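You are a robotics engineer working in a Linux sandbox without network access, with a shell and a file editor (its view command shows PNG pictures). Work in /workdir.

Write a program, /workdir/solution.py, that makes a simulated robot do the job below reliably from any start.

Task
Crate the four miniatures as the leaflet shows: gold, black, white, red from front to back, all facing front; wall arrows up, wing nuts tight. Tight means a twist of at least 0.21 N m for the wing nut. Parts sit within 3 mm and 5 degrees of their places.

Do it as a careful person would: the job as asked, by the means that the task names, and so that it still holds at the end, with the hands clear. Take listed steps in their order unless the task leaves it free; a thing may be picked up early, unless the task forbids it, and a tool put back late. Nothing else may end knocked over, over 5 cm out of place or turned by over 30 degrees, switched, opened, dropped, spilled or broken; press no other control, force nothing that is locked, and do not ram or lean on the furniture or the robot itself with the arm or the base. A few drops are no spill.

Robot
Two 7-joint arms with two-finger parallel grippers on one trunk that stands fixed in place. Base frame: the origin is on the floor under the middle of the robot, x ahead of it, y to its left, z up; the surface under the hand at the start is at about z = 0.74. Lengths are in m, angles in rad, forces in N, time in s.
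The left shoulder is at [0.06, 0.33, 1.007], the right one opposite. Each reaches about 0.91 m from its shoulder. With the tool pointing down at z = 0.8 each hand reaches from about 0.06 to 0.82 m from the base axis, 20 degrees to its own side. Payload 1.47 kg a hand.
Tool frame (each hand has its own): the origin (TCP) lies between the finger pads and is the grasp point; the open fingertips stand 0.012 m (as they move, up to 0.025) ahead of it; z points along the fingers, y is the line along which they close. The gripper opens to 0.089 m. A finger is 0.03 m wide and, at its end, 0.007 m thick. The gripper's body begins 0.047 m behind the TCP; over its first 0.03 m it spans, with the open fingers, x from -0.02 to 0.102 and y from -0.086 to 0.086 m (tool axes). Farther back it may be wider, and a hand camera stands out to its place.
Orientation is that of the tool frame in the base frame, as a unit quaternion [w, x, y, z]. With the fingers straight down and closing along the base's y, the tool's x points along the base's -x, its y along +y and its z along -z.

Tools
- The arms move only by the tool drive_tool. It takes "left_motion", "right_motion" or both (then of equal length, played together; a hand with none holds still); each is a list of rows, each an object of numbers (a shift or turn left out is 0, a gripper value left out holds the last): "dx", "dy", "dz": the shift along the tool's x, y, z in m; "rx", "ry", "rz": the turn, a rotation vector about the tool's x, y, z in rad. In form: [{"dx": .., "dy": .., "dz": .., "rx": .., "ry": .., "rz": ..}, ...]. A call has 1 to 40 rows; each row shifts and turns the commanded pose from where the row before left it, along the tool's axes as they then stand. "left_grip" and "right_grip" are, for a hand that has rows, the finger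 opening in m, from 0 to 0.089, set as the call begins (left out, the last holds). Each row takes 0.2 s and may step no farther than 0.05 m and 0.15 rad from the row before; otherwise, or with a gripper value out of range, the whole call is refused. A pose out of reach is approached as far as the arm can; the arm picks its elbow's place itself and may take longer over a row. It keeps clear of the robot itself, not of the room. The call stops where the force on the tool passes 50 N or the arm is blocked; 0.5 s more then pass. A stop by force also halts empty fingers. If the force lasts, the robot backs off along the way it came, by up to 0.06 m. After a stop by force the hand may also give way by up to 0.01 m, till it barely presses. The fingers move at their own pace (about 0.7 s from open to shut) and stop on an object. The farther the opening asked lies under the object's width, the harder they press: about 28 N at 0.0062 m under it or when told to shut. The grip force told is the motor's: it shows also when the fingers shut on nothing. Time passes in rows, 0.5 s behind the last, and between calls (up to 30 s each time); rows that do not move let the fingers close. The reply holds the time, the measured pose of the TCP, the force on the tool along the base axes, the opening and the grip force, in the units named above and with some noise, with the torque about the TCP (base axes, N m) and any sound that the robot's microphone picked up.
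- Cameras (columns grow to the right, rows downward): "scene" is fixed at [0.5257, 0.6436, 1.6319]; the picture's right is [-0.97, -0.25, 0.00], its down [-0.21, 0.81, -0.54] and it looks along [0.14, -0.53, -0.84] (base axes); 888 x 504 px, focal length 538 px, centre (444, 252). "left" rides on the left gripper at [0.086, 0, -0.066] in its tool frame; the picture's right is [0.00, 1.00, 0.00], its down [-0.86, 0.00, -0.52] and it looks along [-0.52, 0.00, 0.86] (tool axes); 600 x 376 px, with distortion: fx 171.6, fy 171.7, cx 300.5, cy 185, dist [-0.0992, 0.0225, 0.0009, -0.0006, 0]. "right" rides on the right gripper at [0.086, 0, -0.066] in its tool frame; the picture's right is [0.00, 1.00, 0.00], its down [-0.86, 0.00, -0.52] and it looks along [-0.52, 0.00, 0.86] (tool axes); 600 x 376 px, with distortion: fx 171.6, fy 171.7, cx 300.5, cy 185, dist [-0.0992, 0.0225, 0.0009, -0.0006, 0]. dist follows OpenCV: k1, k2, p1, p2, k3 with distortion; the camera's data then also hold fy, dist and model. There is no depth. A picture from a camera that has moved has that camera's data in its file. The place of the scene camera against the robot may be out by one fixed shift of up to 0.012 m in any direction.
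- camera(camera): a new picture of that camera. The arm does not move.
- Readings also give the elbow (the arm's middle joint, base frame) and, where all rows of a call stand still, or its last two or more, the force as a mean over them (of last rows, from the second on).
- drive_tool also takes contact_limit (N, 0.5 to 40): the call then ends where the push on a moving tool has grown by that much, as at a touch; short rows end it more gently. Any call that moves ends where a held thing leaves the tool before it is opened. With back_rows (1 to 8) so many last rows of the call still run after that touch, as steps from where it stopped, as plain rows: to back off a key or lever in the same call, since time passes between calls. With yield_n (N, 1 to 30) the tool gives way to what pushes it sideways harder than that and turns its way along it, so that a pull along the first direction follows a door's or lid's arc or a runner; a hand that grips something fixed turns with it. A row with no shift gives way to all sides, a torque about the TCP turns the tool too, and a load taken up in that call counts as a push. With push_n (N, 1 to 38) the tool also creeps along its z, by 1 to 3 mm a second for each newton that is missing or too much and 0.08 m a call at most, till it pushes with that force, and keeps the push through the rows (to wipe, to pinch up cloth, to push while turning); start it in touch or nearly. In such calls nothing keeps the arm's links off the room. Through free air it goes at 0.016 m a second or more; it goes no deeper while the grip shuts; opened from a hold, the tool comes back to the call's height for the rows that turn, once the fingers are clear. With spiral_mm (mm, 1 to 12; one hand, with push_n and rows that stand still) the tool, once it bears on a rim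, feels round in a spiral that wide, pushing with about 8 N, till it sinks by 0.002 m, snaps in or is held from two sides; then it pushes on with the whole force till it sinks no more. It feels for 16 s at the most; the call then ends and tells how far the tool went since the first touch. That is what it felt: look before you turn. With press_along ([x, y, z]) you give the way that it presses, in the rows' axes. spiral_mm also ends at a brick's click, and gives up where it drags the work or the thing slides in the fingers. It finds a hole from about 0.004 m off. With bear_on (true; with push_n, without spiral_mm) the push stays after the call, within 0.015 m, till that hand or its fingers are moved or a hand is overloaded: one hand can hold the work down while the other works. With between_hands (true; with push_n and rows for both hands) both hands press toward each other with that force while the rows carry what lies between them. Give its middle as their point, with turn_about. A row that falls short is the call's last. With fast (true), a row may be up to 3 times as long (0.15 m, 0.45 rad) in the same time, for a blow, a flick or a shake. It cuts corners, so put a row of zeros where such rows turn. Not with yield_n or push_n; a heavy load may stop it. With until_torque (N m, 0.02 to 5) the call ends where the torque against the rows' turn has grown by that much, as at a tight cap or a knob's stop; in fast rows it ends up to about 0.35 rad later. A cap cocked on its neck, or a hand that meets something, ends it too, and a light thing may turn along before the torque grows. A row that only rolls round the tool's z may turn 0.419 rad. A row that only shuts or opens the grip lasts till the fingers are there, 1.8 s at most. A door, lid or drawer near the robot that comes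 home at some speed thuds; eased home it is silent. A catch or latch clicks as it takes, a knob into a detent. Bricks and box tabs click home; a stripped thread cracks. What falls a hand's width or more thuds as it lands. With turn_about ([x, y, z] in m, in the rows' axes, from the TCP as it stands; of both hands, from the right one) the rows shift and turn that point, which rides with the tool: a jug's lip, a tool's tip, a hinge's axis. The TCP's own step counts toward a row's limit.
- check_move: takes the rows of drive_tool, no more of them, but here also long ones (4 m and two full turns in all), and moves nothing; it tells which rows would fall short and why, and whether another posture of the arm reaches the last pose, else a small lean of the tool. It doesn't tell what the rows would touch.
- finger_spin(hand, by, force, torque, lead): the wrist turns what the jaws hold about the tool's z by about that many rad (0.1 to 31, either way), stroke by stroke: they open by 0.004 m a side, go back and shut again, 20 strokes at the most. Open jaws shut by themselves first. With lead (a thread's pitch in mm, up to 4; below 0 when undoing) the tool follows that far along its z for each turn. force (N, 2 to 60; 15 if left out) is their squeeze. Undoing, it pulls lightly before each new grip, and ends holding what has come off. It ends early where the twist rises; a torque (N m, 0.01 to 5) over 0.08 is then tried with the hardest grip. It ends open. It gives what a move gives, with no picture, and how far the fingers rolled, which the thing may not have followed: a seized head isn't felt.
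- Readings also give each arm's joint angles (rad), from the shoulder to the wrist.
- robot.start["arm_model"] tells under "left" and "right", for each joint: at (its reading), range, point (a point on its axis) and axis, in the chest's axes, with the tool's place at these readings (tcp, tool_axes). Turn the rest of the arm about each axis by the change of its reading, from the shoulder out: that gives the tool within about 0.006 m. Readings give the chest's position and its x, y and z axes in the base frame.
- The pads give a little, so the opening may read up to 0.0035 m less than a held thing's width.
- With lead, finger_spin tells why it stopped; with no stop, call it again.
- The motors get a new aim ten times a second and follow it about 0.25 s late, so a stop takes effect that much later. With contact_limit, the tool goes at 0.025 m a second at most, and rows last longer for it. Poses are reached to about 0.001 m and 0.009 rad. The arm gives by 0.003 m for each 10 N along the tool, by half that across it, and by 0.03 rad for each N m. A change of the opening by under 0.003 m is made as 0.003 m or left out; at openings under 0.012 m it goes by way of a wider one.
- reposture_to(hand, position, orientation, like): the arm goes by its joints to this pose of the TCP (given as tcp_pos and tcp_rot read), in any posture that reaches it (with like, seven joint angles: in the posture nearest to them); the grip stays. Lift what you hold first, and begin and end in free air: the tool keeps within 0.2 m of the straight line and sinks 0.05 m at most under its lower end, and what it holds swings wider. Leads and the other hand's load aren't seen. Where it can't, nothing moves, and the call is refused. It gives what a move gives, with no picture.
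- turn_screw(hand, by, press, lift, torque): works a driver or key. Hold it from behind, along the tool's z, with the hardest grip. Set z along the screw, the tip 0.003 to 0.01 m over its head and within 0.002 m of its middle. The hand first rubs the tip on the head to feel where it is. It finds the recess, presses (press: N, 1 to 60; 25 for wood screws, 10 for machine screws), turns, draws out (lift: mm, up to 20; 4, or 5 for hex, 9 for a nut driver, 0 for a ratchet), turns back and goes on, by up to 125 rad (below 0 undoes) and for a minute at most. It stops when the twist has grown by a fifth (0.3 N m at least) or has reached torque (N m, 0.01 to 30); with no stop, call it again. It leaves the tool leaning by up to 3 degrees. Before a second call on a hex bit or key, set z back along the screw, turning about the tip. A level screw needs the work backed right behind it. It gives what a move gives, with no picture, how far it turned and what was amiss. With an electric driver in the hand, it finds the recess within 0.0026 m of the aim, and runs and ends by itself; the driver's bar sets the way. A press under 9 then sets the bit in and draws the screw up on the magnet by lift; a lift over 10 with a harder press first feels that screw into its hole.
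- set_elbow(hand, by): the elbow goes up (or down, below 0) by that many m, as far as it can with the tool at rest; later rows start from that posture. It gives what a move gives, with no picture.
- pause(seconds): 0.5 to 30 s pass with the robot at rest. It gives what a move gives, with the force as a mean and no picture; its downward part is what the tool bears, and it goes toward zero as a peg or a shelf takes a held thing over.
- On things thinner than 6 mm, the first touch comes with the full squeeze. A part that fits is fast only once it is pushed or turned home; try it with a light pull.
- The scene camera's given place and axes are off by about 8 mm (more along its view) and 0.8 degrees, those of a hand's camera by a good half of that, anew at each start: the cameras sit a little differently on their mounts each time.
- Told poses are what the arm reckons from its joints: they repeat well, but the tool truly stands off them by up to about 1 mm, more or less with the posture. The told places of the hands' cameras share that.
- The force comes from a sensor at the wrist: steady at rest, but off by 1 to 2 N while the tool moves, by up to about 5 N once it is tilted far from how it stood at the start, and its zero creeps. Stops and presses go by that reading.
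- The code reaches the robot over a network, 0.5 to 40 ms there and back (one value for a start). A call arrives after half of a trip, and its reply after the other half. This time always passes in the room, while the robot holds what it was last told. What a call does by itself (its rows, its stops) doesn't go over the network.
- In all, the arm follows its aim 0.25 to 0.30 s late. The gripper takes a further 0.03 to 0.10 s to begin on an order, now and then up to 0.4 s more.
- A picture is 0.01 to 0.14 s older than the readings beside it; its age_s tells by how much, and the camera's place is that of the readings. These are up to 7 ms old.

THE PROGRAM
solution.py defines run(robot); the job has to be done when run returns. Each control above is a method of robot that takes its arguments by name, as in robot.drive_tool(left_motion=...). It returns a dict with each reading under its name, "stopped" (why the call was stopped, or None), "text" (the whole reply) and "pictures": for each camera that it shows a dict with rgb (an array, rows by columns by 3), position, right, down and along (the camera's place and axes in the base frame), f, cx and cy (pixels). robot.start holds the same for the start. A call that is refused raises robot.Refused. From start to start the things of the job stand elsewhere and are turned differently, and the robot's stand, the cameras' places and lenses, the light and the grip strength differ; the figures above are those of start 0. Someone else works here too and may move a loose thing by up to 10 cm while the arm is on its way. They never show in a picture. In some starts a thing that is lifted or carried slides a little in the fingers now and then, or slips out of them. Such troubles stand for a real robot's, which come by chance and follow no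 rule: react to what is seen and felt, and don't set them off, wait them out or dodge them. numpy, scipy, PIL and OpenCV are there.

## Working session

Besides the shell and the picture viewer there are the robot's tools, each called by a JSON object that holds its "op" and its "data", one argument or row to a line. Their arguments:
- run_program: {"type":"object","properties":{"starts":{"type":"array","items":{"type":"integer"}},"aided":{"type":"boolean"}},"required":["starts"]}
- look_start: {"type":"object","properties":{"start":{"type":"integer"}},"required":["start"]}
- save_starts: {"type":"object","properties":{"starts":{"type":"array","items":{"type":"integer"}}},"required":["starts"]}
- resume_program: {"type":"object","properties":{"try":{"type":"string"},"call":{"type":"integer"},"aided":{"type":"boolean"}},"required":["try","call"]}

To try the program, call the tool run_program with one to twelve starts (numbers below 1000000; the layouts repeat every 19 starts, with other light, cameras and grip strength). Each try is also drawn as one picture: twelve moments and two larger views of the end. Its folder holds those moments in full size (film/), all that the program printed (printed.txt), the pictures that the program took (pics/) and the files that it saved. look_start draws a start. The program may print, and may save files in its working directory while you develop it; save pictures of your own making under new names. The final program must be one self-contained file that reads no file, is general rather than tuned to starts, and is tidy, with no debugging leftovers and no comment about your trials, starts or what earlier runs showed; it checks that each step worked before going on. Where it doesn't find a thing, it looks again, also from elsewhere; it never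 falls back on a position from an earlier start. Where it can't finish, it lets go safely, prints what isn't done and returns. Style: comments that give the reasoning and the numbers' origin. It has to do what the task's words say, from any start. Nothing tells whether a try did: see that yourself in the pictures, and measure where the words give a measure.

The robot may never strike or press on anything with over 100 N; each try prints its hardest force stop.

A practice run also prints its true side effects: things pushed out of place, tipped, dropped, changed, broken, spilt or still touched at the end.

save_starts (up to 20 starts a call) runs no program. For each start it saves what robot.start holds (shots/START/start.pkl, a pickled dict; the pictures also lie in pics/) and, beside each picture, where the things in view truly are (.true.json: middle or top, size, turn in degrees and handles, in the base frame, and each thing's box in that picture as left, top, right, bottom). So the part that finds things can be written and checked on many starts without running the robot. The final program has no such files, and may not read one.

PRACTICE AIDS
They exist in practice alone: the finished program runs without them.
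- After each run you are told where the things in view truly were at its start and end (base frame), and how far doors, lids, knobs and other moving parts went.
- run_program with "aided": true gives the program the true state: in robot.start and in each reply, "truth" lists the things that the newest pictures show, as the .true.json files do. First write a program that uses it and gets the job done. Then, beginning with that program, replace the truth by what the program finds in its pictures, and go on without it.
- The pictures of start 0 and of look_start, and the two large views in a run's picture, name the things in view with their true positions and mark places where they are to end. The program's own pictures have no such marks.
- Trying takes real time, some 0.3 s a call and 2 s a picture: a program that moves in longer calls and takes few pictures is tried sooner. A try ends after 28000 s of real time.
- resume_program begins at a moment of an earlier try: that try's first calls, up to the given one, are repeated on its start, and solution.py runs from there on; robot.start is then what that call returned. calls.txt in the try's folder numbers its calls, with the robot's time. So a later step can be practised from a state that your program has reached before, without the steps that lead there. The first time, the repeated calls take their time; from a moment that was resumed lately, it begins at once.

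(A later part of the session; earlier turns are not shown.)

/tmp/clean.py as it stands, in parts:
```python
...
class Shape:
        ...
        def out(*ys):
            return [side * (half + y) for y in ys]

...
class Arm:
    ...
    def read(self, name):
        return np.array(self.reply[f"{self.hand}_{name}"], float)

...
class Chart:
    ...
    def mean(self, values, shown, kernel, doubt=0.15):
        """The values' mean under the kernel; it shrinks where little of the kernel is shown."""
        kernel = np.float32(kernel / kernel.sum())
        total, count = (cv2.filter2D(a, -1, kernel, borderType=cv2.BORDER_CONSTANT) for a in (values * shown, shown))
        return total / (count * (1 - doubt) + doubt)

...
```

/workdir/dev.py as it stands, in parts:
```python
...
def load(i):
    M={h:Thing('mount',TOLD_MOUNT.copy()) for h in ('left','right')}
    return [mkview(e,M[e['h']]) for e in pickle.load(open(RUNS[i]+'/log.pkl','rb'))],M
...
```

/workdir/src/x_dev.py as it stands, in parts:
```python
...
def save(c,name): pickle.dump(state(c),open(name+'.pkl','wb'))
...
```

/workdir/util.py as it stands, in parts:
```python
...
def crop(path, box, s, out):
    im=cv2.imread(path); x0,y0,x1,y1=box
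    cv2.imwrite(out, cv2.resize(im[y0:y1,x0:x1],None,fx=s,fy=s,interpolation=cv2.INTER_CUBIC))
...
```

{"op": "run_program", "data": {
  "starts": [173,174,175,176]
}}

```text
start 173: the program ran to its end; ended at 2138 s after 1129 calls; force stops 0; side effects: none; picture: runs/058_start173/film.png
truly, at the start (base frame, m): gold framed miniature middle [0.517, 0.17, 0.794], turned -90.0 degrees; crate wall middle [0.597, 0.335, 0.805], turned -90.0 degrees; black framed miniature middle [0.357, 0.17, 0.794], turned -90.0 degrees; crate wall middle [0.517, 0.335, 0.805], turned -90.0 degrees; white framed miniature middle [0.597, 0.17, 0.794], turned -90.0 degrees; crate wall middle [0.437, 0.335, 0.805], turned -90.0 degrees; red framed miniature middle [0.437, 0.17, 0.794], turned -90.0 degrees; crate wall middle [0.357, 0.335, 0.805], turned -90.0 degrees; black foam comb middle [0.392, -0.15, 0.762], turned -90.0 degrees; blue foam comb middle [0.557, -0.15, 0.761], turned -90.0 degrees; lid batten middle [0.399, -0.015, 0.755], turned 0.0 degrees; black foam comb middle [0.295, -0.313, 0.753], turned 2.0 degrees; blue foam comb middle [0.537, -0.228, 0.761], turned -81.0 degrees; lid batten middle [0.319, 0.022, 0.755], turned 6.0 degrees; crate lid middle [0.613, -0.395, 0.763], turned 41.0 degrees; wing nut middle [0.425, -0.5, 0.747], turned 120.0 degrees
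truly, at the end (base frame, m): crate wall middle [0.534, 0.063, 0.827], turned -180.0 degrees; crate wall middle [0.534, -0.091, 0.827], turned -180.0 degrees; lid batten middle [0.533, 0.067, 0.895], turned -90.0 degrees; lid batten middle [0.534, -0.094, 0.895], turned -90.0 degrees; crate lid middle [0.534, -0.013, 0.897], turned 90.0 degrees; wing nut middle [0.454, -0.095, 0.91], turned -124.0 degrees; wing nut middle [0.454, 0.066, 0.91], turned -131.0 degrees; wing nut middle [0.615, -0.094, 0.91], turned -126.0 degrees; wing nut middle [0.615, 0.067, 0.91], turned -123.0 degrees
Trying again: the nut has left the fingers.
The crate is packed and shut.

start 174: the program ran to its end; ended at 2441 s after 1299 calls; force stops 0; side effects: none; picture: runs/058_start174/film.png
truly, at the start (base frame, m): gold framed miniature middle [0.467, 0.17, 0.794], turned -90.0 degrees; crate wall middle [0.547, 0.335, 0.805], turned -90.0 degrees; black framed miniature middle [0.307, 0.17, 0.794], turned -90.0 degrees; crate wall middle [0.467, 0.335, 0.805], turned -90.0 degrees; white framed miniature middle [0.547, 0.17, 0.794], turned -90.0 degrees; crate wall middle [0.387, 0.335, 0.805], turned -90.0 degrees; red framed miniature middle [0.387, 0.17, 0.794], turned -90.0 degrees; crate wall middle [0.307, 0.335, 0.805], turned -90.0 degrees; black foam comb middle [0.342, -0.15, 0.762], turned -90.0 degrees; blue foam comb middle [0.507, -0.15, 0.761], turned -90.0 degrees; lid batten middle [0.349, -0.015, 0.755], turned 0.0 degrees; black foam comb middle [0.265, -0.362, 0.762], turned -166.0 degrees; blue foam comb middle [0.507, -0.208, 0.761], turned -90.0 degrees; lid batten middle [0.297, -0.015, 0.755], turned 0.0 degrees; crate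 lid middle [0.487, -0.345, 0.763], turned -90.0 degrees; wing nut middle [0.431, -0.471, 0.747], turned -83.0 degrees
truly, at the end (base frame, m): crate wall middle [0.487, -0.092, 0.827], turned -180.0 degrees; crate wall middle [0.411, -0.016, 0.827], turned -90.0 degrees; lid batten middle [0.488, -0.094, 0.895], turned -90.0 degrees; lid batten middle [0.485, 0.066, 0.895], turned -90.0 degrees; crate lid middle [0.488, -0.015, 0.897], turned -90.0 degrees; wing nut middle [0.568, -0.095, 0.91], turned 53.0 degrees; wing nut middle [0.567, 0.066, 0.91], turned 55.0 degrees; wing nut middle [0.407, -0.096, 0.91], turned 38.0 degrees; wing nut middle [0.406, 0.065, 0.91], turned -129.0 degrees
Trying again: the miniature has left the fingers.
Trying again: the batten has left the fingers.
Trying again: the nut has left the fingers.
Trying again: the nut is not where it should be.
Trying again: the nut has left the fingers.
The crate is packed and shut.

start 175: the program ran to its end; ended at 2529 s after 1312 calls; force stops 0; side effects: none; picture: runs/058_start175/film.png
truly, at the start (base frame, m): gold framed miniature middle [0.567, 0.27, 0.794], turned -90.0 degrees; crate wall middle [0.647, 0.435, 0.805], turned -90.0 degrees; black framed miniature middle [0.407, 0.27, 0.794], turned -90.0 degrees; crate wall middle [0.567, 0.435, 0.805], turned -90.0 degrees; white framed miniature middle [0.647, 0.27, 0.794], turned -90.0 degrees; crate wall middle [0.487, 0.435, 0.805], turned -90.0 degrees; red framed miniature middle [0.487, 0.27, 0.794], turned -90.0 degrees; crate wall middle [0.407, 0.435, 0.805], turned -90.0 degrees; black foam comb middle [0.442, -0.05, 0.762], turned -90.0 degrees; blue foam comb middle [0.607,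 -0.05, 0.761], turned -90.0 degrees; lid batten middle [0.449, 0.085, 0.755], turned 0.0 degrees; black foam comb middle [0.375, -0.251, 0.762], turned -27.0 degrees; blue foam comb middle [0.607, -0.108, 0.761], turned -90.0 degrees; lid batten middle [0.397, 0.085, 0.755], turned 0.0 degrees; crate lid middle [0.645, -0.261, 0.763], turned 12.0 degrees; wing nut middle [0.51, -0.165, 0.755], turned -161.0 degrees
truly, at the end (base frame, m): crate wall middle [0.583, 0.163, 0.827], turned -180.0 degrees; crate wall middle [0.584, 0.01, 0.827], turned -180.0 degrees; crate wall middle [0.508, 0.086, 0.827], turned -90.0 degrees; lid batten middle [0.585, 0.006, 0.895], turned -90.0 degrees; lid batten middle [0.582, 0.167, 0.895], turned 90.0 degrees; crate lid middle [0.585, 0.087, 0.897], turned 90.0 degrees; wing nut middle [0.503, 0.005, 0.91], turned -126.0 degrees; wing nut middle [0.664, 0.006, 0.91], turned 52.0 degrees; wing nut middle [0.664, 0.167, 0.91], turned 143.0 degrees; wing nut middle [0.503, 0.166, 0.91], turned 50.0 degrees; crating job board middle [0.527, 0.085, 0.754], turned -90.0 degrees; crate base middle [0.584, 0.086, 0.831], turned -90.0 degrees
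Trying again: the nut has left the fingers.
The crate is packed and shut.

start 176: the program ran to its end; ended at 2232 s after 1170 calls; force stops 0; side effects: none; picture: runs/058_start176/film.png
truly, at the start (base frame, m): gold framed miniature middle [0.467, 0.27, 0.794], turned -90.0 degrees; crate wall middle [0.547, 0.435, 0.805], turned -90.0 degrees; black framed miniature middle [0.307, 0.27, 0.794], turned -90.0 degrees; crate wall middle [0.467, 0.435, 0.805], turned -90.0 degrees; white framed miniature middle [0.547, 0.27, 0.794], turned -90.0 degrees; crate wall middle [0.387, 0.435, 0.805], turned -90.0 degrees; red framed miniature middle [0.387, 0.27, 0.794], turned -90.0 degrees; crate wall middle [0.307, 0.435, 0.805], turned -90.0 degrees; black foam comb middle [0.356, 0.002, 0.762], turned 11.0 degrees; blue foam comb middle [0.507, -0.05, 0.761], turned -90.0 degrees; lid batten middle [0.344, 0.193, 0.755], turned -2.0 degrees; black foam comb middle [0.245, -0.308, 0.759], turned 165.0 degrees; blue foam comb middle [0.583, -0.114, 0.761], turned -113.0 degrees; lid batten middle [0.297, 0.085, 0.755], turned 0.0 degrees; crate lid middle [0.48, -0.302, 0.763], turned 125.0 degrees; wing nut middle [0.327, -0.17, 0.758], turned 0.0 degrees
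truly, at the end (base frame, m): crate wall middle [0.483, 0.161, 0.827], turned -180.0 degrees; crate wall middle [0.484, 0.008, 0.827], turned -180.0 degrees; lid batten middle [0.485, 0.004, 0.895], turned 90.0 degrees; lid batten middle [0.483, 0.165, 0.895], turned 90.0 degrees; crate lid middle [0.485, 0.085, 0.897], turned 90.0 degrees; wing nut middle [0.403, 0.003, 0.91], turned 52.0 degrees; wing nut middle [0.564, 0.165, 0.91], turned 62.0 degrees; wing nut middle [0.564, 0.004, 0.91], turned -36.0 degrees; wing nut middle [0.403, 0.164, 0.91], turned 144.0 degrees; crate base middle [0.484, 0.084, 0.831], turned -90.0 degrees; crating job board middle [0.427, 0.085, 0.754], turned -90.0 degrees
Trying again: the batten is not where it should be.
The crate is packed and shut.
```

```bash
cd /workdir && cat > verify.py <<'E'
import glob,json,numpy as np,cv2
from PIL import Image,ImageDraw
C={167:(.587,.088),168:(.636,.085),169:(.583,.036),170:(.636,.086),171:(.634,.034),172:(.587,.087),173:(.534,-.013),174:(.488,-.015),175:(.585,.087),176:(.485,.085)}
def proj(j,P):
    R=np.array([j['right'],j['down'],j['along']]); q=(np.array(P,float)-j['position'])@R.T
    if (q[:,2]<.02).any(): return None
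    K=np.array([[j['f'],0,j['cx']],[0,j['fy'],j['cy']],[0,0,1]])
    return cv2.projectPoints(q,np.zeros(3),np.zeros(3),K,np.array(j['dist'],float))[0][:,0]
W=Image.new('RGB',(2000,1600))
for i,(s,(cx,cy)) in enumerate(C.items()):
    d=glob.glob('runs/05[78]_start%d'%s)[0]; cand=[]
    for f in glob.glob(d+'/pics/*.json'):
        j=json.load(open(f))
        if 'dist' not in j: continue
        p=np.array(j['position']); n=int(f.split('/')[-1].split('_')[0])
        if not (p[0]<cx-.075 and 150<n<520): continue
        pts=proj(j,[(cx+dx,cy+dy,.870) for dx in(-.048,.048) for dy in(-.015,0,.015)]+[(cx,cy,.85)])
        if pts is None or not((pts>20).all() and (pts[:,0]<580).all() and (pts[:,1]<350).all()): continue
        im=cv2.imread(f[:-4]+'png')[...,::-1].astype(float); c=im[pts[:,1].astype(int),pts[:,0].astype(int)]+1
        gold=np.median((c[:3,0]+c[:3,1])/2/c[:3,2]); red=np.median(c[3:6,0]/c[3:6,1])
        if gold>2.0 and red>1.7:
            v=np.array([cx,cy,.86])-p; cand.append((v[0]/np.linalg.norm(v)**2,n,f,pts[-1],np.linalg.norm(v)))
    cand.sort(key=lambda t:-t[0]); print(s,len(cand),[c[1] for c in cand[:4]])
    for k,(sc,n,f,c,r) in enumerate(cand[:2]):
        h=171*.085/r; im=Image.open(f[:-4]+'png').convert('RGB').crop([int(x) for x in(c[0]-h,c[1]-h,c[0]+h,c[1]+h)]).resize((400,400),Image.LANCZOS)
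        ImageDraw.Draw(im).text((3,3),'%d #%d'%(s,n),fill=(255,255,0),font_size=18); W.paste(im,((i%5)*400,(i//5)*800+k*400))
W.save('/tmp/m.png')
E
python verify.py
```

```text
167 12 [380, 396, 383, 416]
168 10 [243, 347, 350, 361]
169 21 [519, 356, 385, 371]
170 8 [339, 342, 356, 399]
171 14 [263, 246, 346, 362]
172 13 [378, 381, 395, 344]
173 10 [457, 460, 473, 424]
174 11 [517, 380, 396, 298]
175 6 [344, 361, 317, 383]
176 13 [358, 354, 367, 490]
```

View /tmp/m.png

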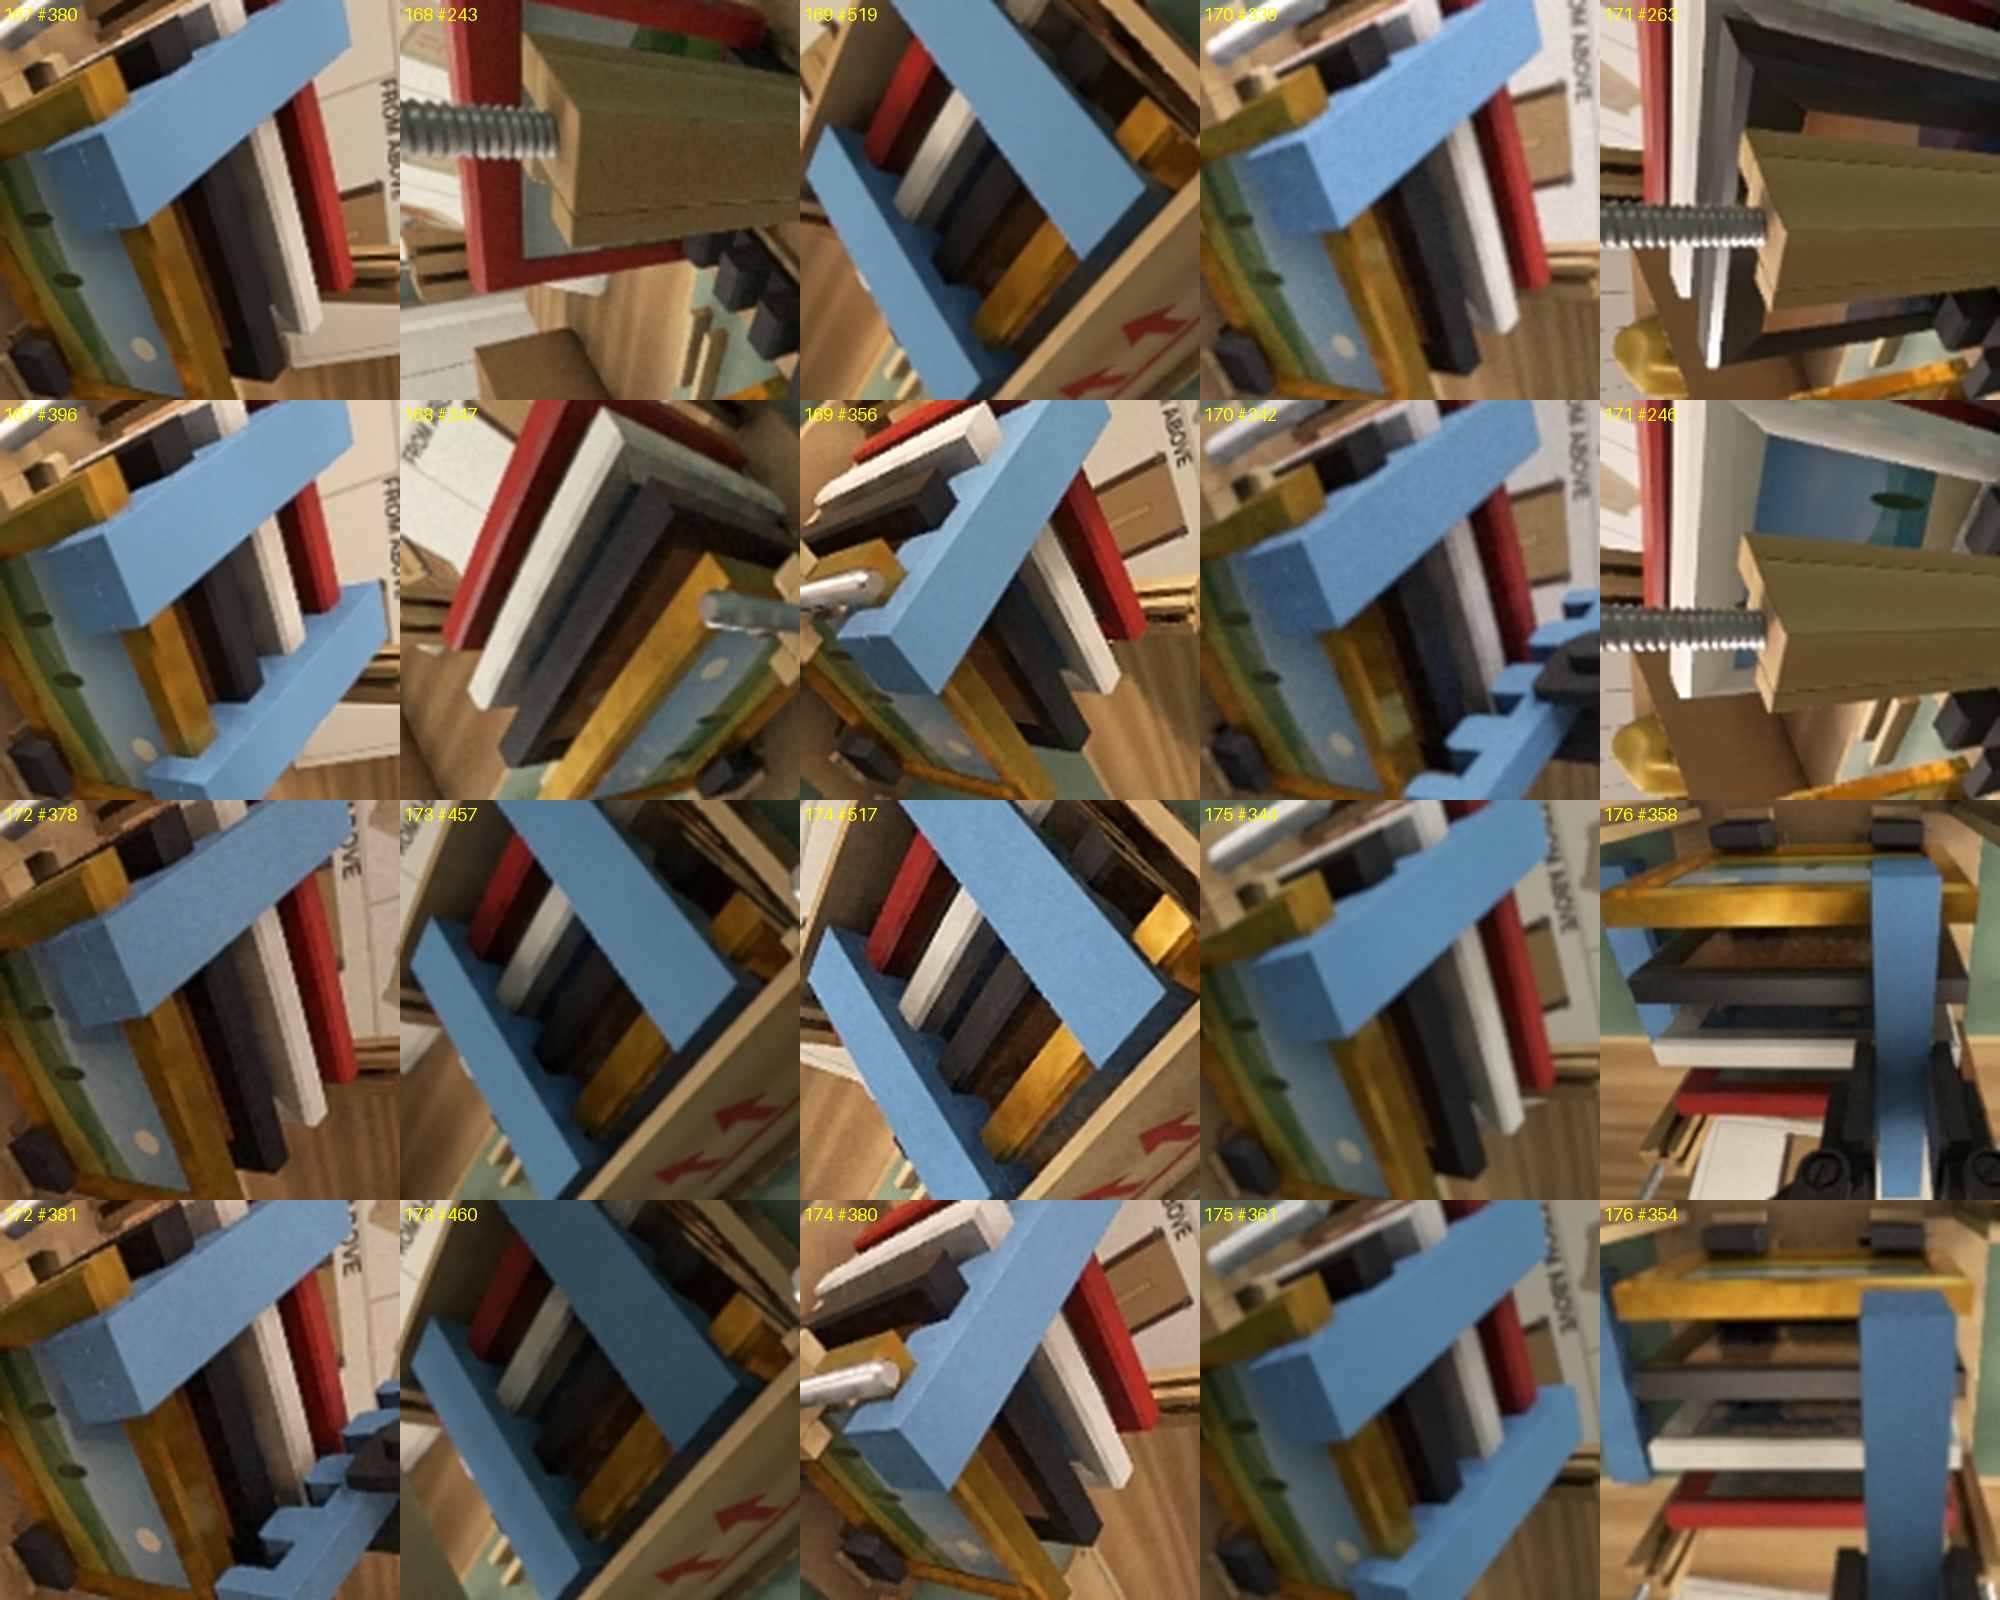

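```bash
cd /workdir && cat > verify2.py <<'E'
exec(open('verify.py').read().split("W=Image.new")[0])
def colour_ok(name,c):
    r,g,b=(c+1).T
    return {'gold':(r/b>2.6)&(r/g<1.75)&(g/b>2),'red':(r/g>2.0),'white':(r/b<1.5)&(r/g<1.25)&(r>70)&(r/g>.9)&(r>b*.95),'black':(r<62)&(r/b<1.6)&(g/r<1.15)}[name]
def rect(j,im,o,u,v,w,h):
    a,b=np.meshgrid(np.linspace(-w/2,w/2,int(w*1500)),np.linspace(h/2,-h/2,int(h*1500)))
    p=proj(j,(np.array(o)+a[...,None]*u+b[...,None]*v).reshape(-1,3))
    if p is None: return None
    p=p.reshape(*a.shape,2).astype('f4')
    return cv2.remap(im,p[...,0],p[...,1],cv2.INTER_CUBIC)
W=Image.new('RGB',(1000,10*160))
for i,(s,(cx,cy)) in enumerate(C.items()):
    d=glob.glob('runs/05[78]_start%d'%s)[0]; best={}
    for f in glob.glob(d+'/pics/*.json'):
        j=json.load(open(f)); n=int(f.split('/')[-1].split('_')[0])
        if 'dist' not in j or not 130<n<480: continue
        im=None
        for k,name in enumerate(('gold','black','white','red')):
            x=cx-.048+.032*k-.0065; v=np.array([x,cy,.826])-j['position']; dist=np.linalg.norm(v)
            if v[0]/dist<.3 or dist>.3: continue
            if im is None: im=cv2.imread(f[:-4]+'png')[...,::-1].copy()
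            R=rect(j,im,(x,cy,.826),np.array([0,-1,0]),np.array([0,0,1]),.15,.104)
            if R is None: continue
            b=np.vstack([R[15:21,30:195].reshape(-1,3),R[25:115,22:29].reshape(-1,3),R[25:115,196:203].reshape(-1,3)]).astype(float)
            sc=(colour_ok(name,b)&(b.sum(1)>0)).mean()**2*(v[0]/dist)
            if sc>best.get(k,(0,))[0]: best[k]=(sc,n,R)
    for k,(sc,n,R) in best.items():
        im=Image.fromarray(np.clip((R/255)**.7*255,0,255).astype('u1')); ImageDraw.Draw(im).text((3,140),'%d #%d'%(s,n),fill=(255,255,0),font_size=13); W.paste(im,(k*240,i*160))
W.save('/tmp/m.png')
W=Image.new('RGB',(2000,1400))
for i,s in enumerate(C):
    d=glob.glob('runs/05[78]_start%d'%s)[0]; cx,cy=C[s]
    js=[(int(f.split('/')[-1].split('_')[0]),f,json.load(open(f))) for f in glob.glob(d+'/pics/*.json')]
    for k,nrm in enumerate([(-1,0,0),(0,1,0),(0,-1,0),(1,0,0)]):
        nrm=np.array(nrm,float); best=(0,)
        for n,f,j in js:
            if 'dist' not in j or n<350: continue
            for pull in np.arange(0,.12,.01):
              for side in ((1,) if k<3 else (1,-1)):
                o=np.array([cx-pull,cy,.827])+nrm*(.0765+.0025*side); v=o-j['position']; dist=np.linalg.norm(v); face=-v@nrm*side/dist
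                if face<.2 or dist>.45: continue
                u=np.cross((0,0,1),nrm*side)
                P=[o+u*a+(0,0,b) for b in(-.021,.021+.012) for a in np.linspace(-.02,.02,9)]+[o+u*a+(0,0,-b) for b in(-.021,.033) for a in np.linspace(-.02,.02,9)]
                p=proj(j,P)
                if p is None or not((p>2).all() and (p[:,0]<597).all() and (p[:,1]<373).all()): continue
                if 'im' not in j: j['im']=cv2.imread(f[:-4]+'png')[...,::-1].copy()
                c=j['im'][p[:,1].round().astype(int),p[:,0].round().astype(int)]+1.; red=(c[:,0]/c[:,1]>1.8).reshape(4,9).mean(1); wood=((c[:,0]/c[:,1]>1.1)&(c[:,0]/c[:,1]<1.6)).reshape(4,9).mean(1)
                sc=max(red[0]*wood[1],red[2]*wood[3])**2*face**.5     # bar low or bar high score alike
                if sc>best[0]: best=(sc,n,j,o,u)
        if best[0]:
            sc,n,j,o,u=best; im=Image.fromarray(rect(j,j['im'],o,u,np.array([0,0,1]),.16,.16)); ImageDraw.Draw(im).text((3,3),'%d %s #%d'%(s,['front','left','right','back'][k],n),fill=(255,255,0),font_size=15)
            W.paste(im,((i%2)*1000+k*245,(i//2)*250))
W.crop((0,0,2000,1250)).save('/tmp/w.png')
E
time python verify2.py
```

```text
Traceback (most recent call last):
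  File "/workdir/verify2.py", line 51, in <module>
    sc,n,j,o,u=best; im=Image.fromarray(rect(j,j['im'],o,u,np.array([0,0,1]),.16,.16)); ImageDraw.Draw(im).text((3,3),'%d %s #%d'%(s,['front','left','right','back'][k],n),fill=(255,255,0),font_size=15)
                        ~~~~~~~~~~~~~~~^^^^^^^^^^^^^^^^^^^^^^^^^^^^^^^^^^^^^^^^^^^^^^^
AttributeError: 'NoneType' object has no attribute '__array_interface__'

real	0m26.150s
user	0m20.527s
sys	0m5.309s
```

View /tmp/m.png

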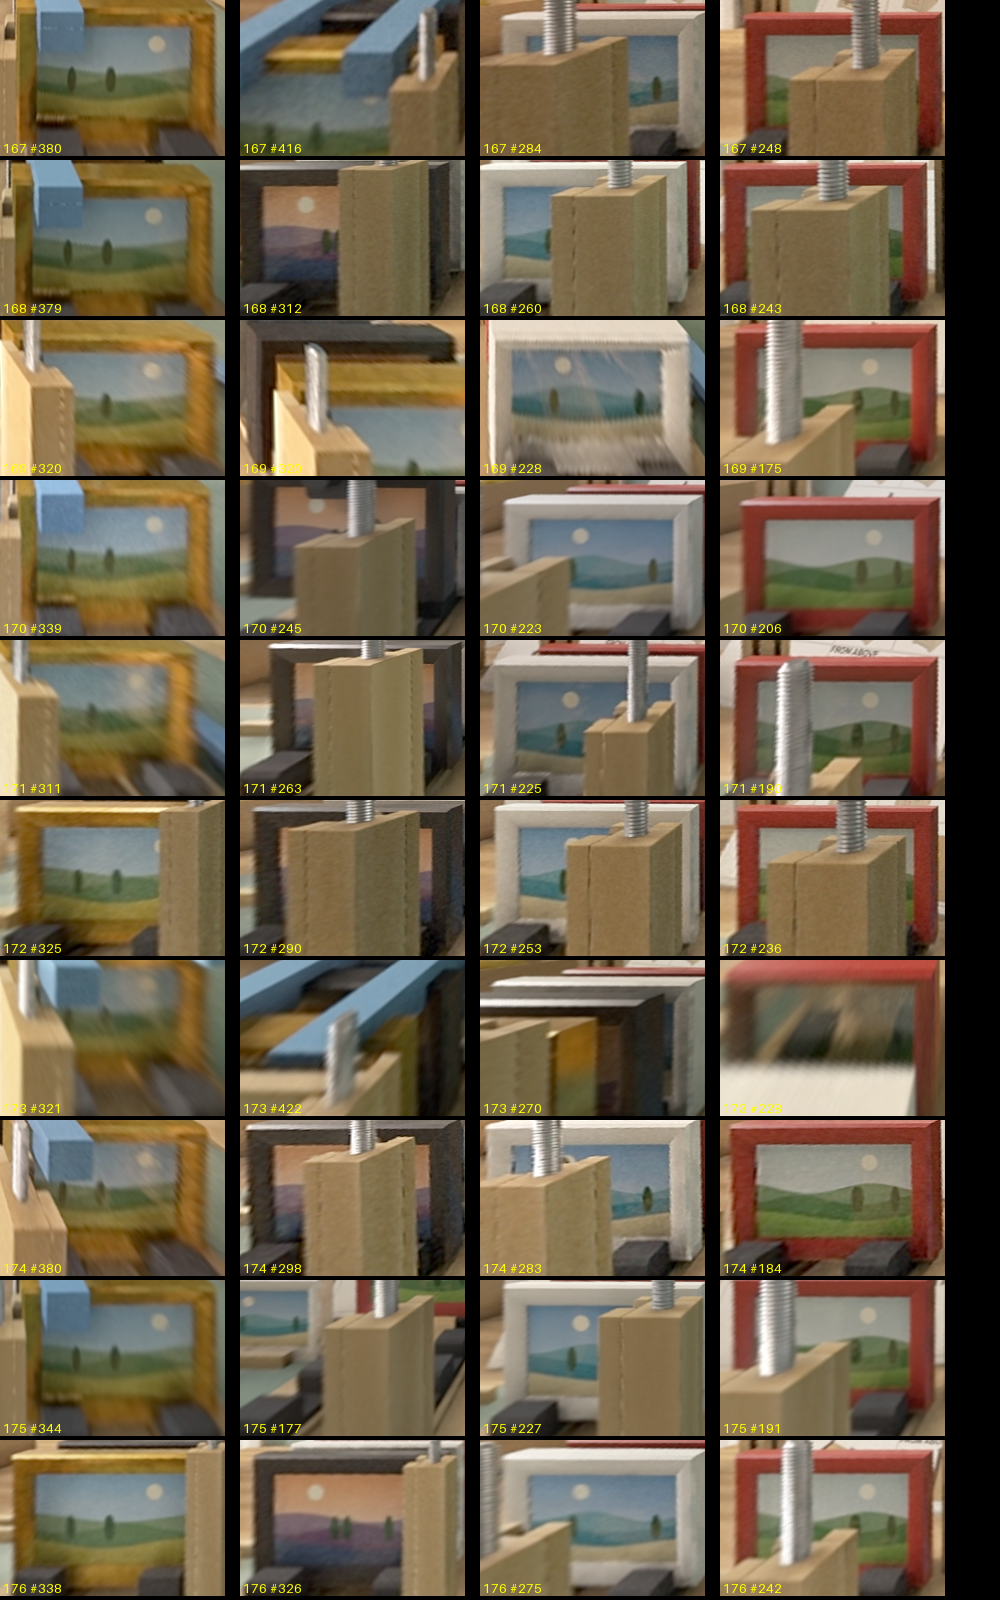

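View /tmp/w.png

```text
The path /tmp/w.png does not exist. Please provide a valid path.
```

```bash
cd /workdir && python - <<'E'
s=open('verify2.py').read()
s=s.replace("if (q[:,2]<.02)","if (q[:,2]<.02)")
head,rest=s.split("W=Image.new('RGB',(1000,10*160))")
walls="W=Image.new('RGB',(2000,1400))"+rest.split("W=Image.new('RGB',(2000,1400))")[1]
walls=walls.replace("if sc>best[0]: best=(sc,n,j,o,u)","if sc>best[0] and proj(j,[o+u*a+(0,0,b) for a in(-.08,.08) for b in(-.08,.08)]) is not None: best=(sc,n,j,o,u)")
mid='''
W=Image.new('RGB',(1900,6*160))
for i,(s,k,lo,hi) in enumerate([(167,1,290,345),(169,1,235,320),(175,1,235,300),(173,1,205,270),(173,2,170,250),(173,3,135,215)]):
    cx,cy=C[s]; d=glob.glob('runs/05[78]_start%d'%s)[0]; out=[]
    for f in glob.glob(d+'/pics/*.json'):
        j=json.load(open(f)); n=int(f.split('/')[-1].split('_')[0])
        if 'dist' not in j or not lo<n<hi: continue
        x=cx-.048+.032*k-.0065; v=np.array([x,cy,.826])-j['position']; dist=np.linalg.norm(v)
        if v[0]/dist<.15 or dist>.4: continue
        R=rect(j,cv2.imread(f[:-4]+'png')[...,::-1].copy(),(x,cy,.826),np.array([0,-1,0]),np.array([0,0,1]),.15,.104)
        if R is not None and (R.sum(2)>0).mean()>.7: out.append((n,R))
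    for m,(n,R) in enumerate(sorted(out,key=lambda t:t[0])[-8:]):
        im=Image.fromarray(np.clip((R/255)**.7*255,0,255).astype('u1')); ImageDraw.Draw(im).text((3,140),'%d %s #%d'%(s,['gold','black','white','red'][k],n),fill=(255,255,0),font_size=13); W.paste(im,(m*235,i*160))
W.save('/tmp/m.png')
'''
open('verify3.py','w').write(head+mid+walls)
E
time python verify3.py
```

```text
real	0m13.827s
user	0m13.121s
sys	0m0.711s
```

View /tmp/m.png

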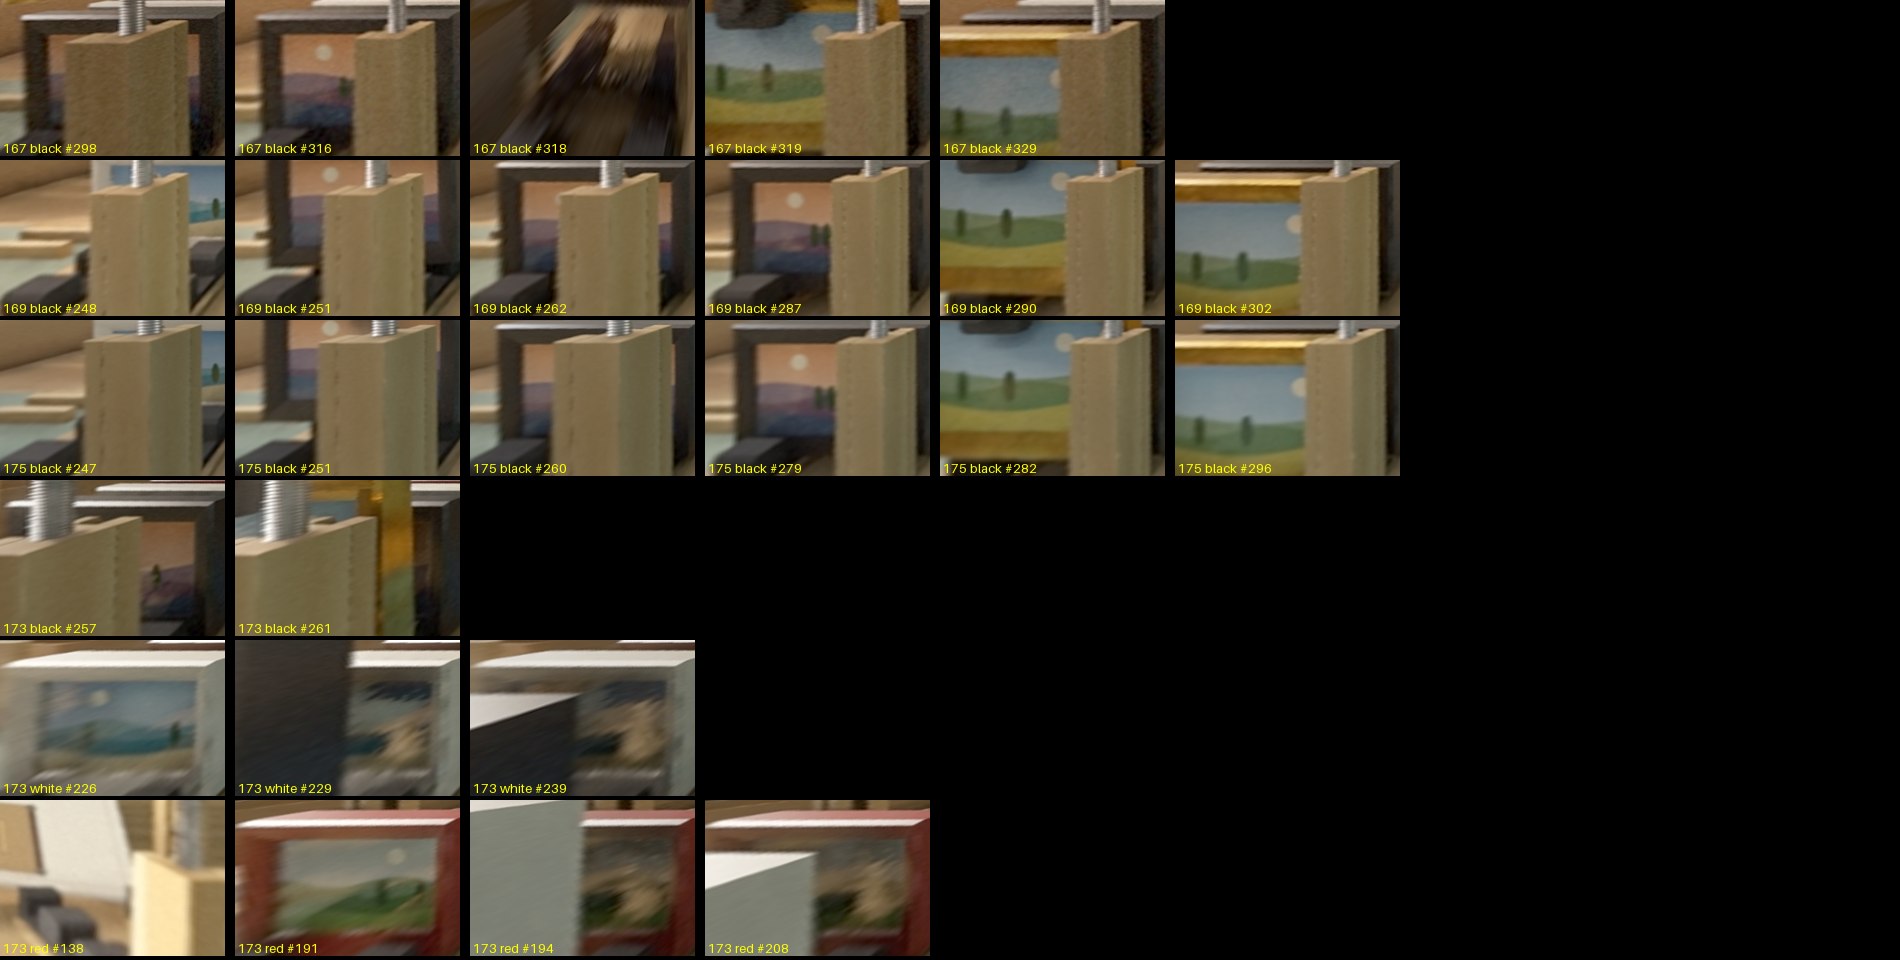

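View /tmp/w.png

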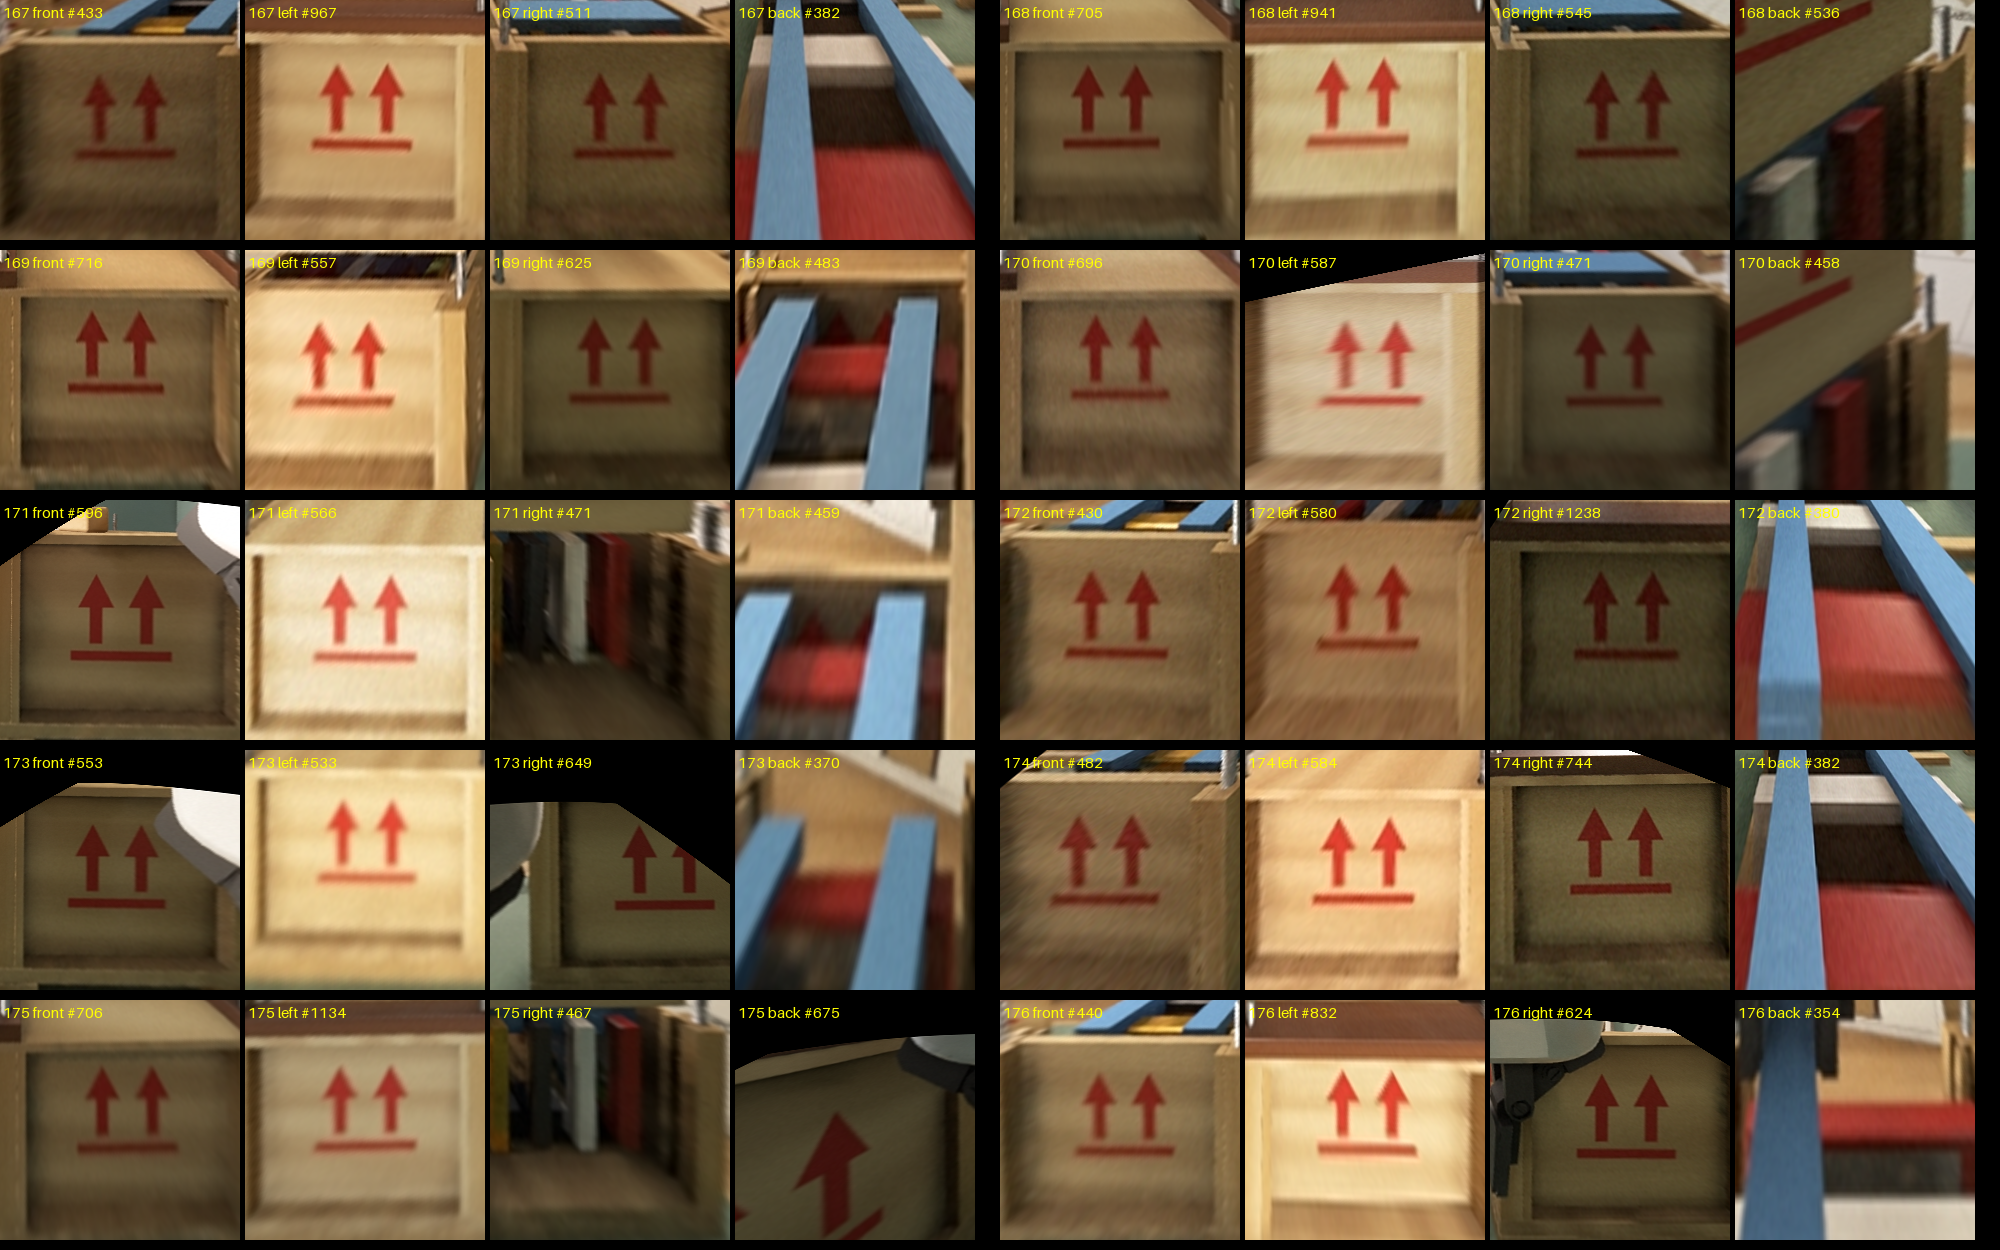

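```bash
cd /workdir && cat > verify4.py <<'E'
exec(open('verify2.py').read().split("W=Image.new('RGB',(1000,10*160))")[0])
W=Image.new('RGB',(1500,500))
jobs=[(s,'back',np.array([1.,0,0]),-1) for s in C]+[(s,'right',np.array([0,-1.,0]),1) for s in (171,175)]
for i,(s,name,nrm,side) in enumerate(jobs):
    d=glob.glob('runs/05[78]_start%d'%s)[0]; cx,cy=C[s]; best=(0,)
    for f in glob.glob(d+'/pics/*.json'):
        j=json.load(open(f)); n=int(f.split('/')[-1].split('_')[0])
        if 'dist' not in j or not (390<n<620 if name=='back' else n>500): continue
        im=None
        for pull in np.arange(0,.12,.005):
            o=np.array([cx-pull,cy,.827])+nrm*(.0765+.0025*side); v=o-j['position']; dist=np.linalg.norm(v); face=-v@nrm*side/dist
            if face<.15 or dist>.45: continue
            u=np.cross((0,0,1),nrm*side)
            p=proj(j,[o+u*a+(0,0,b) for a,b in((-.017,.018),(.017,.018),(0,.018),(0,.04),(0,.048),(-.08,.08),(.08,-.08),(.08,.08),(-.08,-.08))])
            if p is None or not((p[:5]>2).all() and (p[:5,0]<597).all() and (p[:5,1]<373).all()): continue
            if im is None: im=cv2.imread(f[:-4]+'png')[...,::-1].copy()
            c=im[p[:5,1].round().astype(int),p[:5,0].round().astype(int)]+3.; r=c[:,0]/c[:,1]
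            sc=(min(r[:2])-max(r[2:]))*face/dist*(r[2:].min()>1.05)
            if sc>best[0]: best=(sc,n,j,im,o,u)
    if best[0]:
        sc,n,j,im,o,u=best; R=rect(j,im,o,u,np.array([0,0,1]),.16,.16); im=Image.fromarray(np.clip((R/255)**.6*255,0,255).astype('u1')); ImageDraw.Draw(im).text((3,3),'%d %s #%d'%(s,name,n),fill=(255,255,0),font_size=15)
        W.paste(im,((i%6)*248,(i//6)*250))
W.save('/tmp/w.png')
E
python verify4.py; sed -n 2426,2428p solution.py; sed -n 2496,2522p solution.py; md5sum solution.py
```

```text
# Torques in N m: a nut runs at 0.03; the task asks 0.21, and the reading is good to about 0.03.
SNUG, TIGHT = 0.1, 0.3


    def tighten(self, arm, nut, idle):
        """Open jaws would be prised apart, so they shut on the nut's body, and the wings come to bear on the pads.
        The torque is read at rest after each small step; it rises by 5 N m a rad at the most."""
        arm.roll(-0.3)
        arm.grip(0)
        torque, steps = 0.0, 0
        while torque < TIGHT and self.roll_of(arm, nut, arm.aim) < 2.85 and steps < 30:
            arm.roll(np.clip((TIGHT + 0.04 - torque) / 5, 0.015, 0.06))
            torque, steps = arm.read("moment")[2] - idle, steps + 1
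        # Across the shut pads the wings stand 0.3 rad behind.
        self.mark_wings(nut, arm.aim @ turn(z=-0.3))
        arm.roll(-0.1)
        arm.grip(FORK)
        arm.roll(-0.2)
        return torque >= TIGHT


# ------------------------------------------------------------------ the job

class Packer(Fastener):
    def pending(self):
        return [step for step in LEAFLET if not any(t.step is step and t.seat is not None for t in self.things)]

    def variants(self, step):
        """The poses that count as a step's seat."""
        return [step.seat @ turn(z=yaw * DEG) for yaw in range(0, 360, {"miniature": 360, "nut": 90}.get(step.kind, 180))]
d2ea0887e9802c76123b4fb0c6f16f52  solution.py
```

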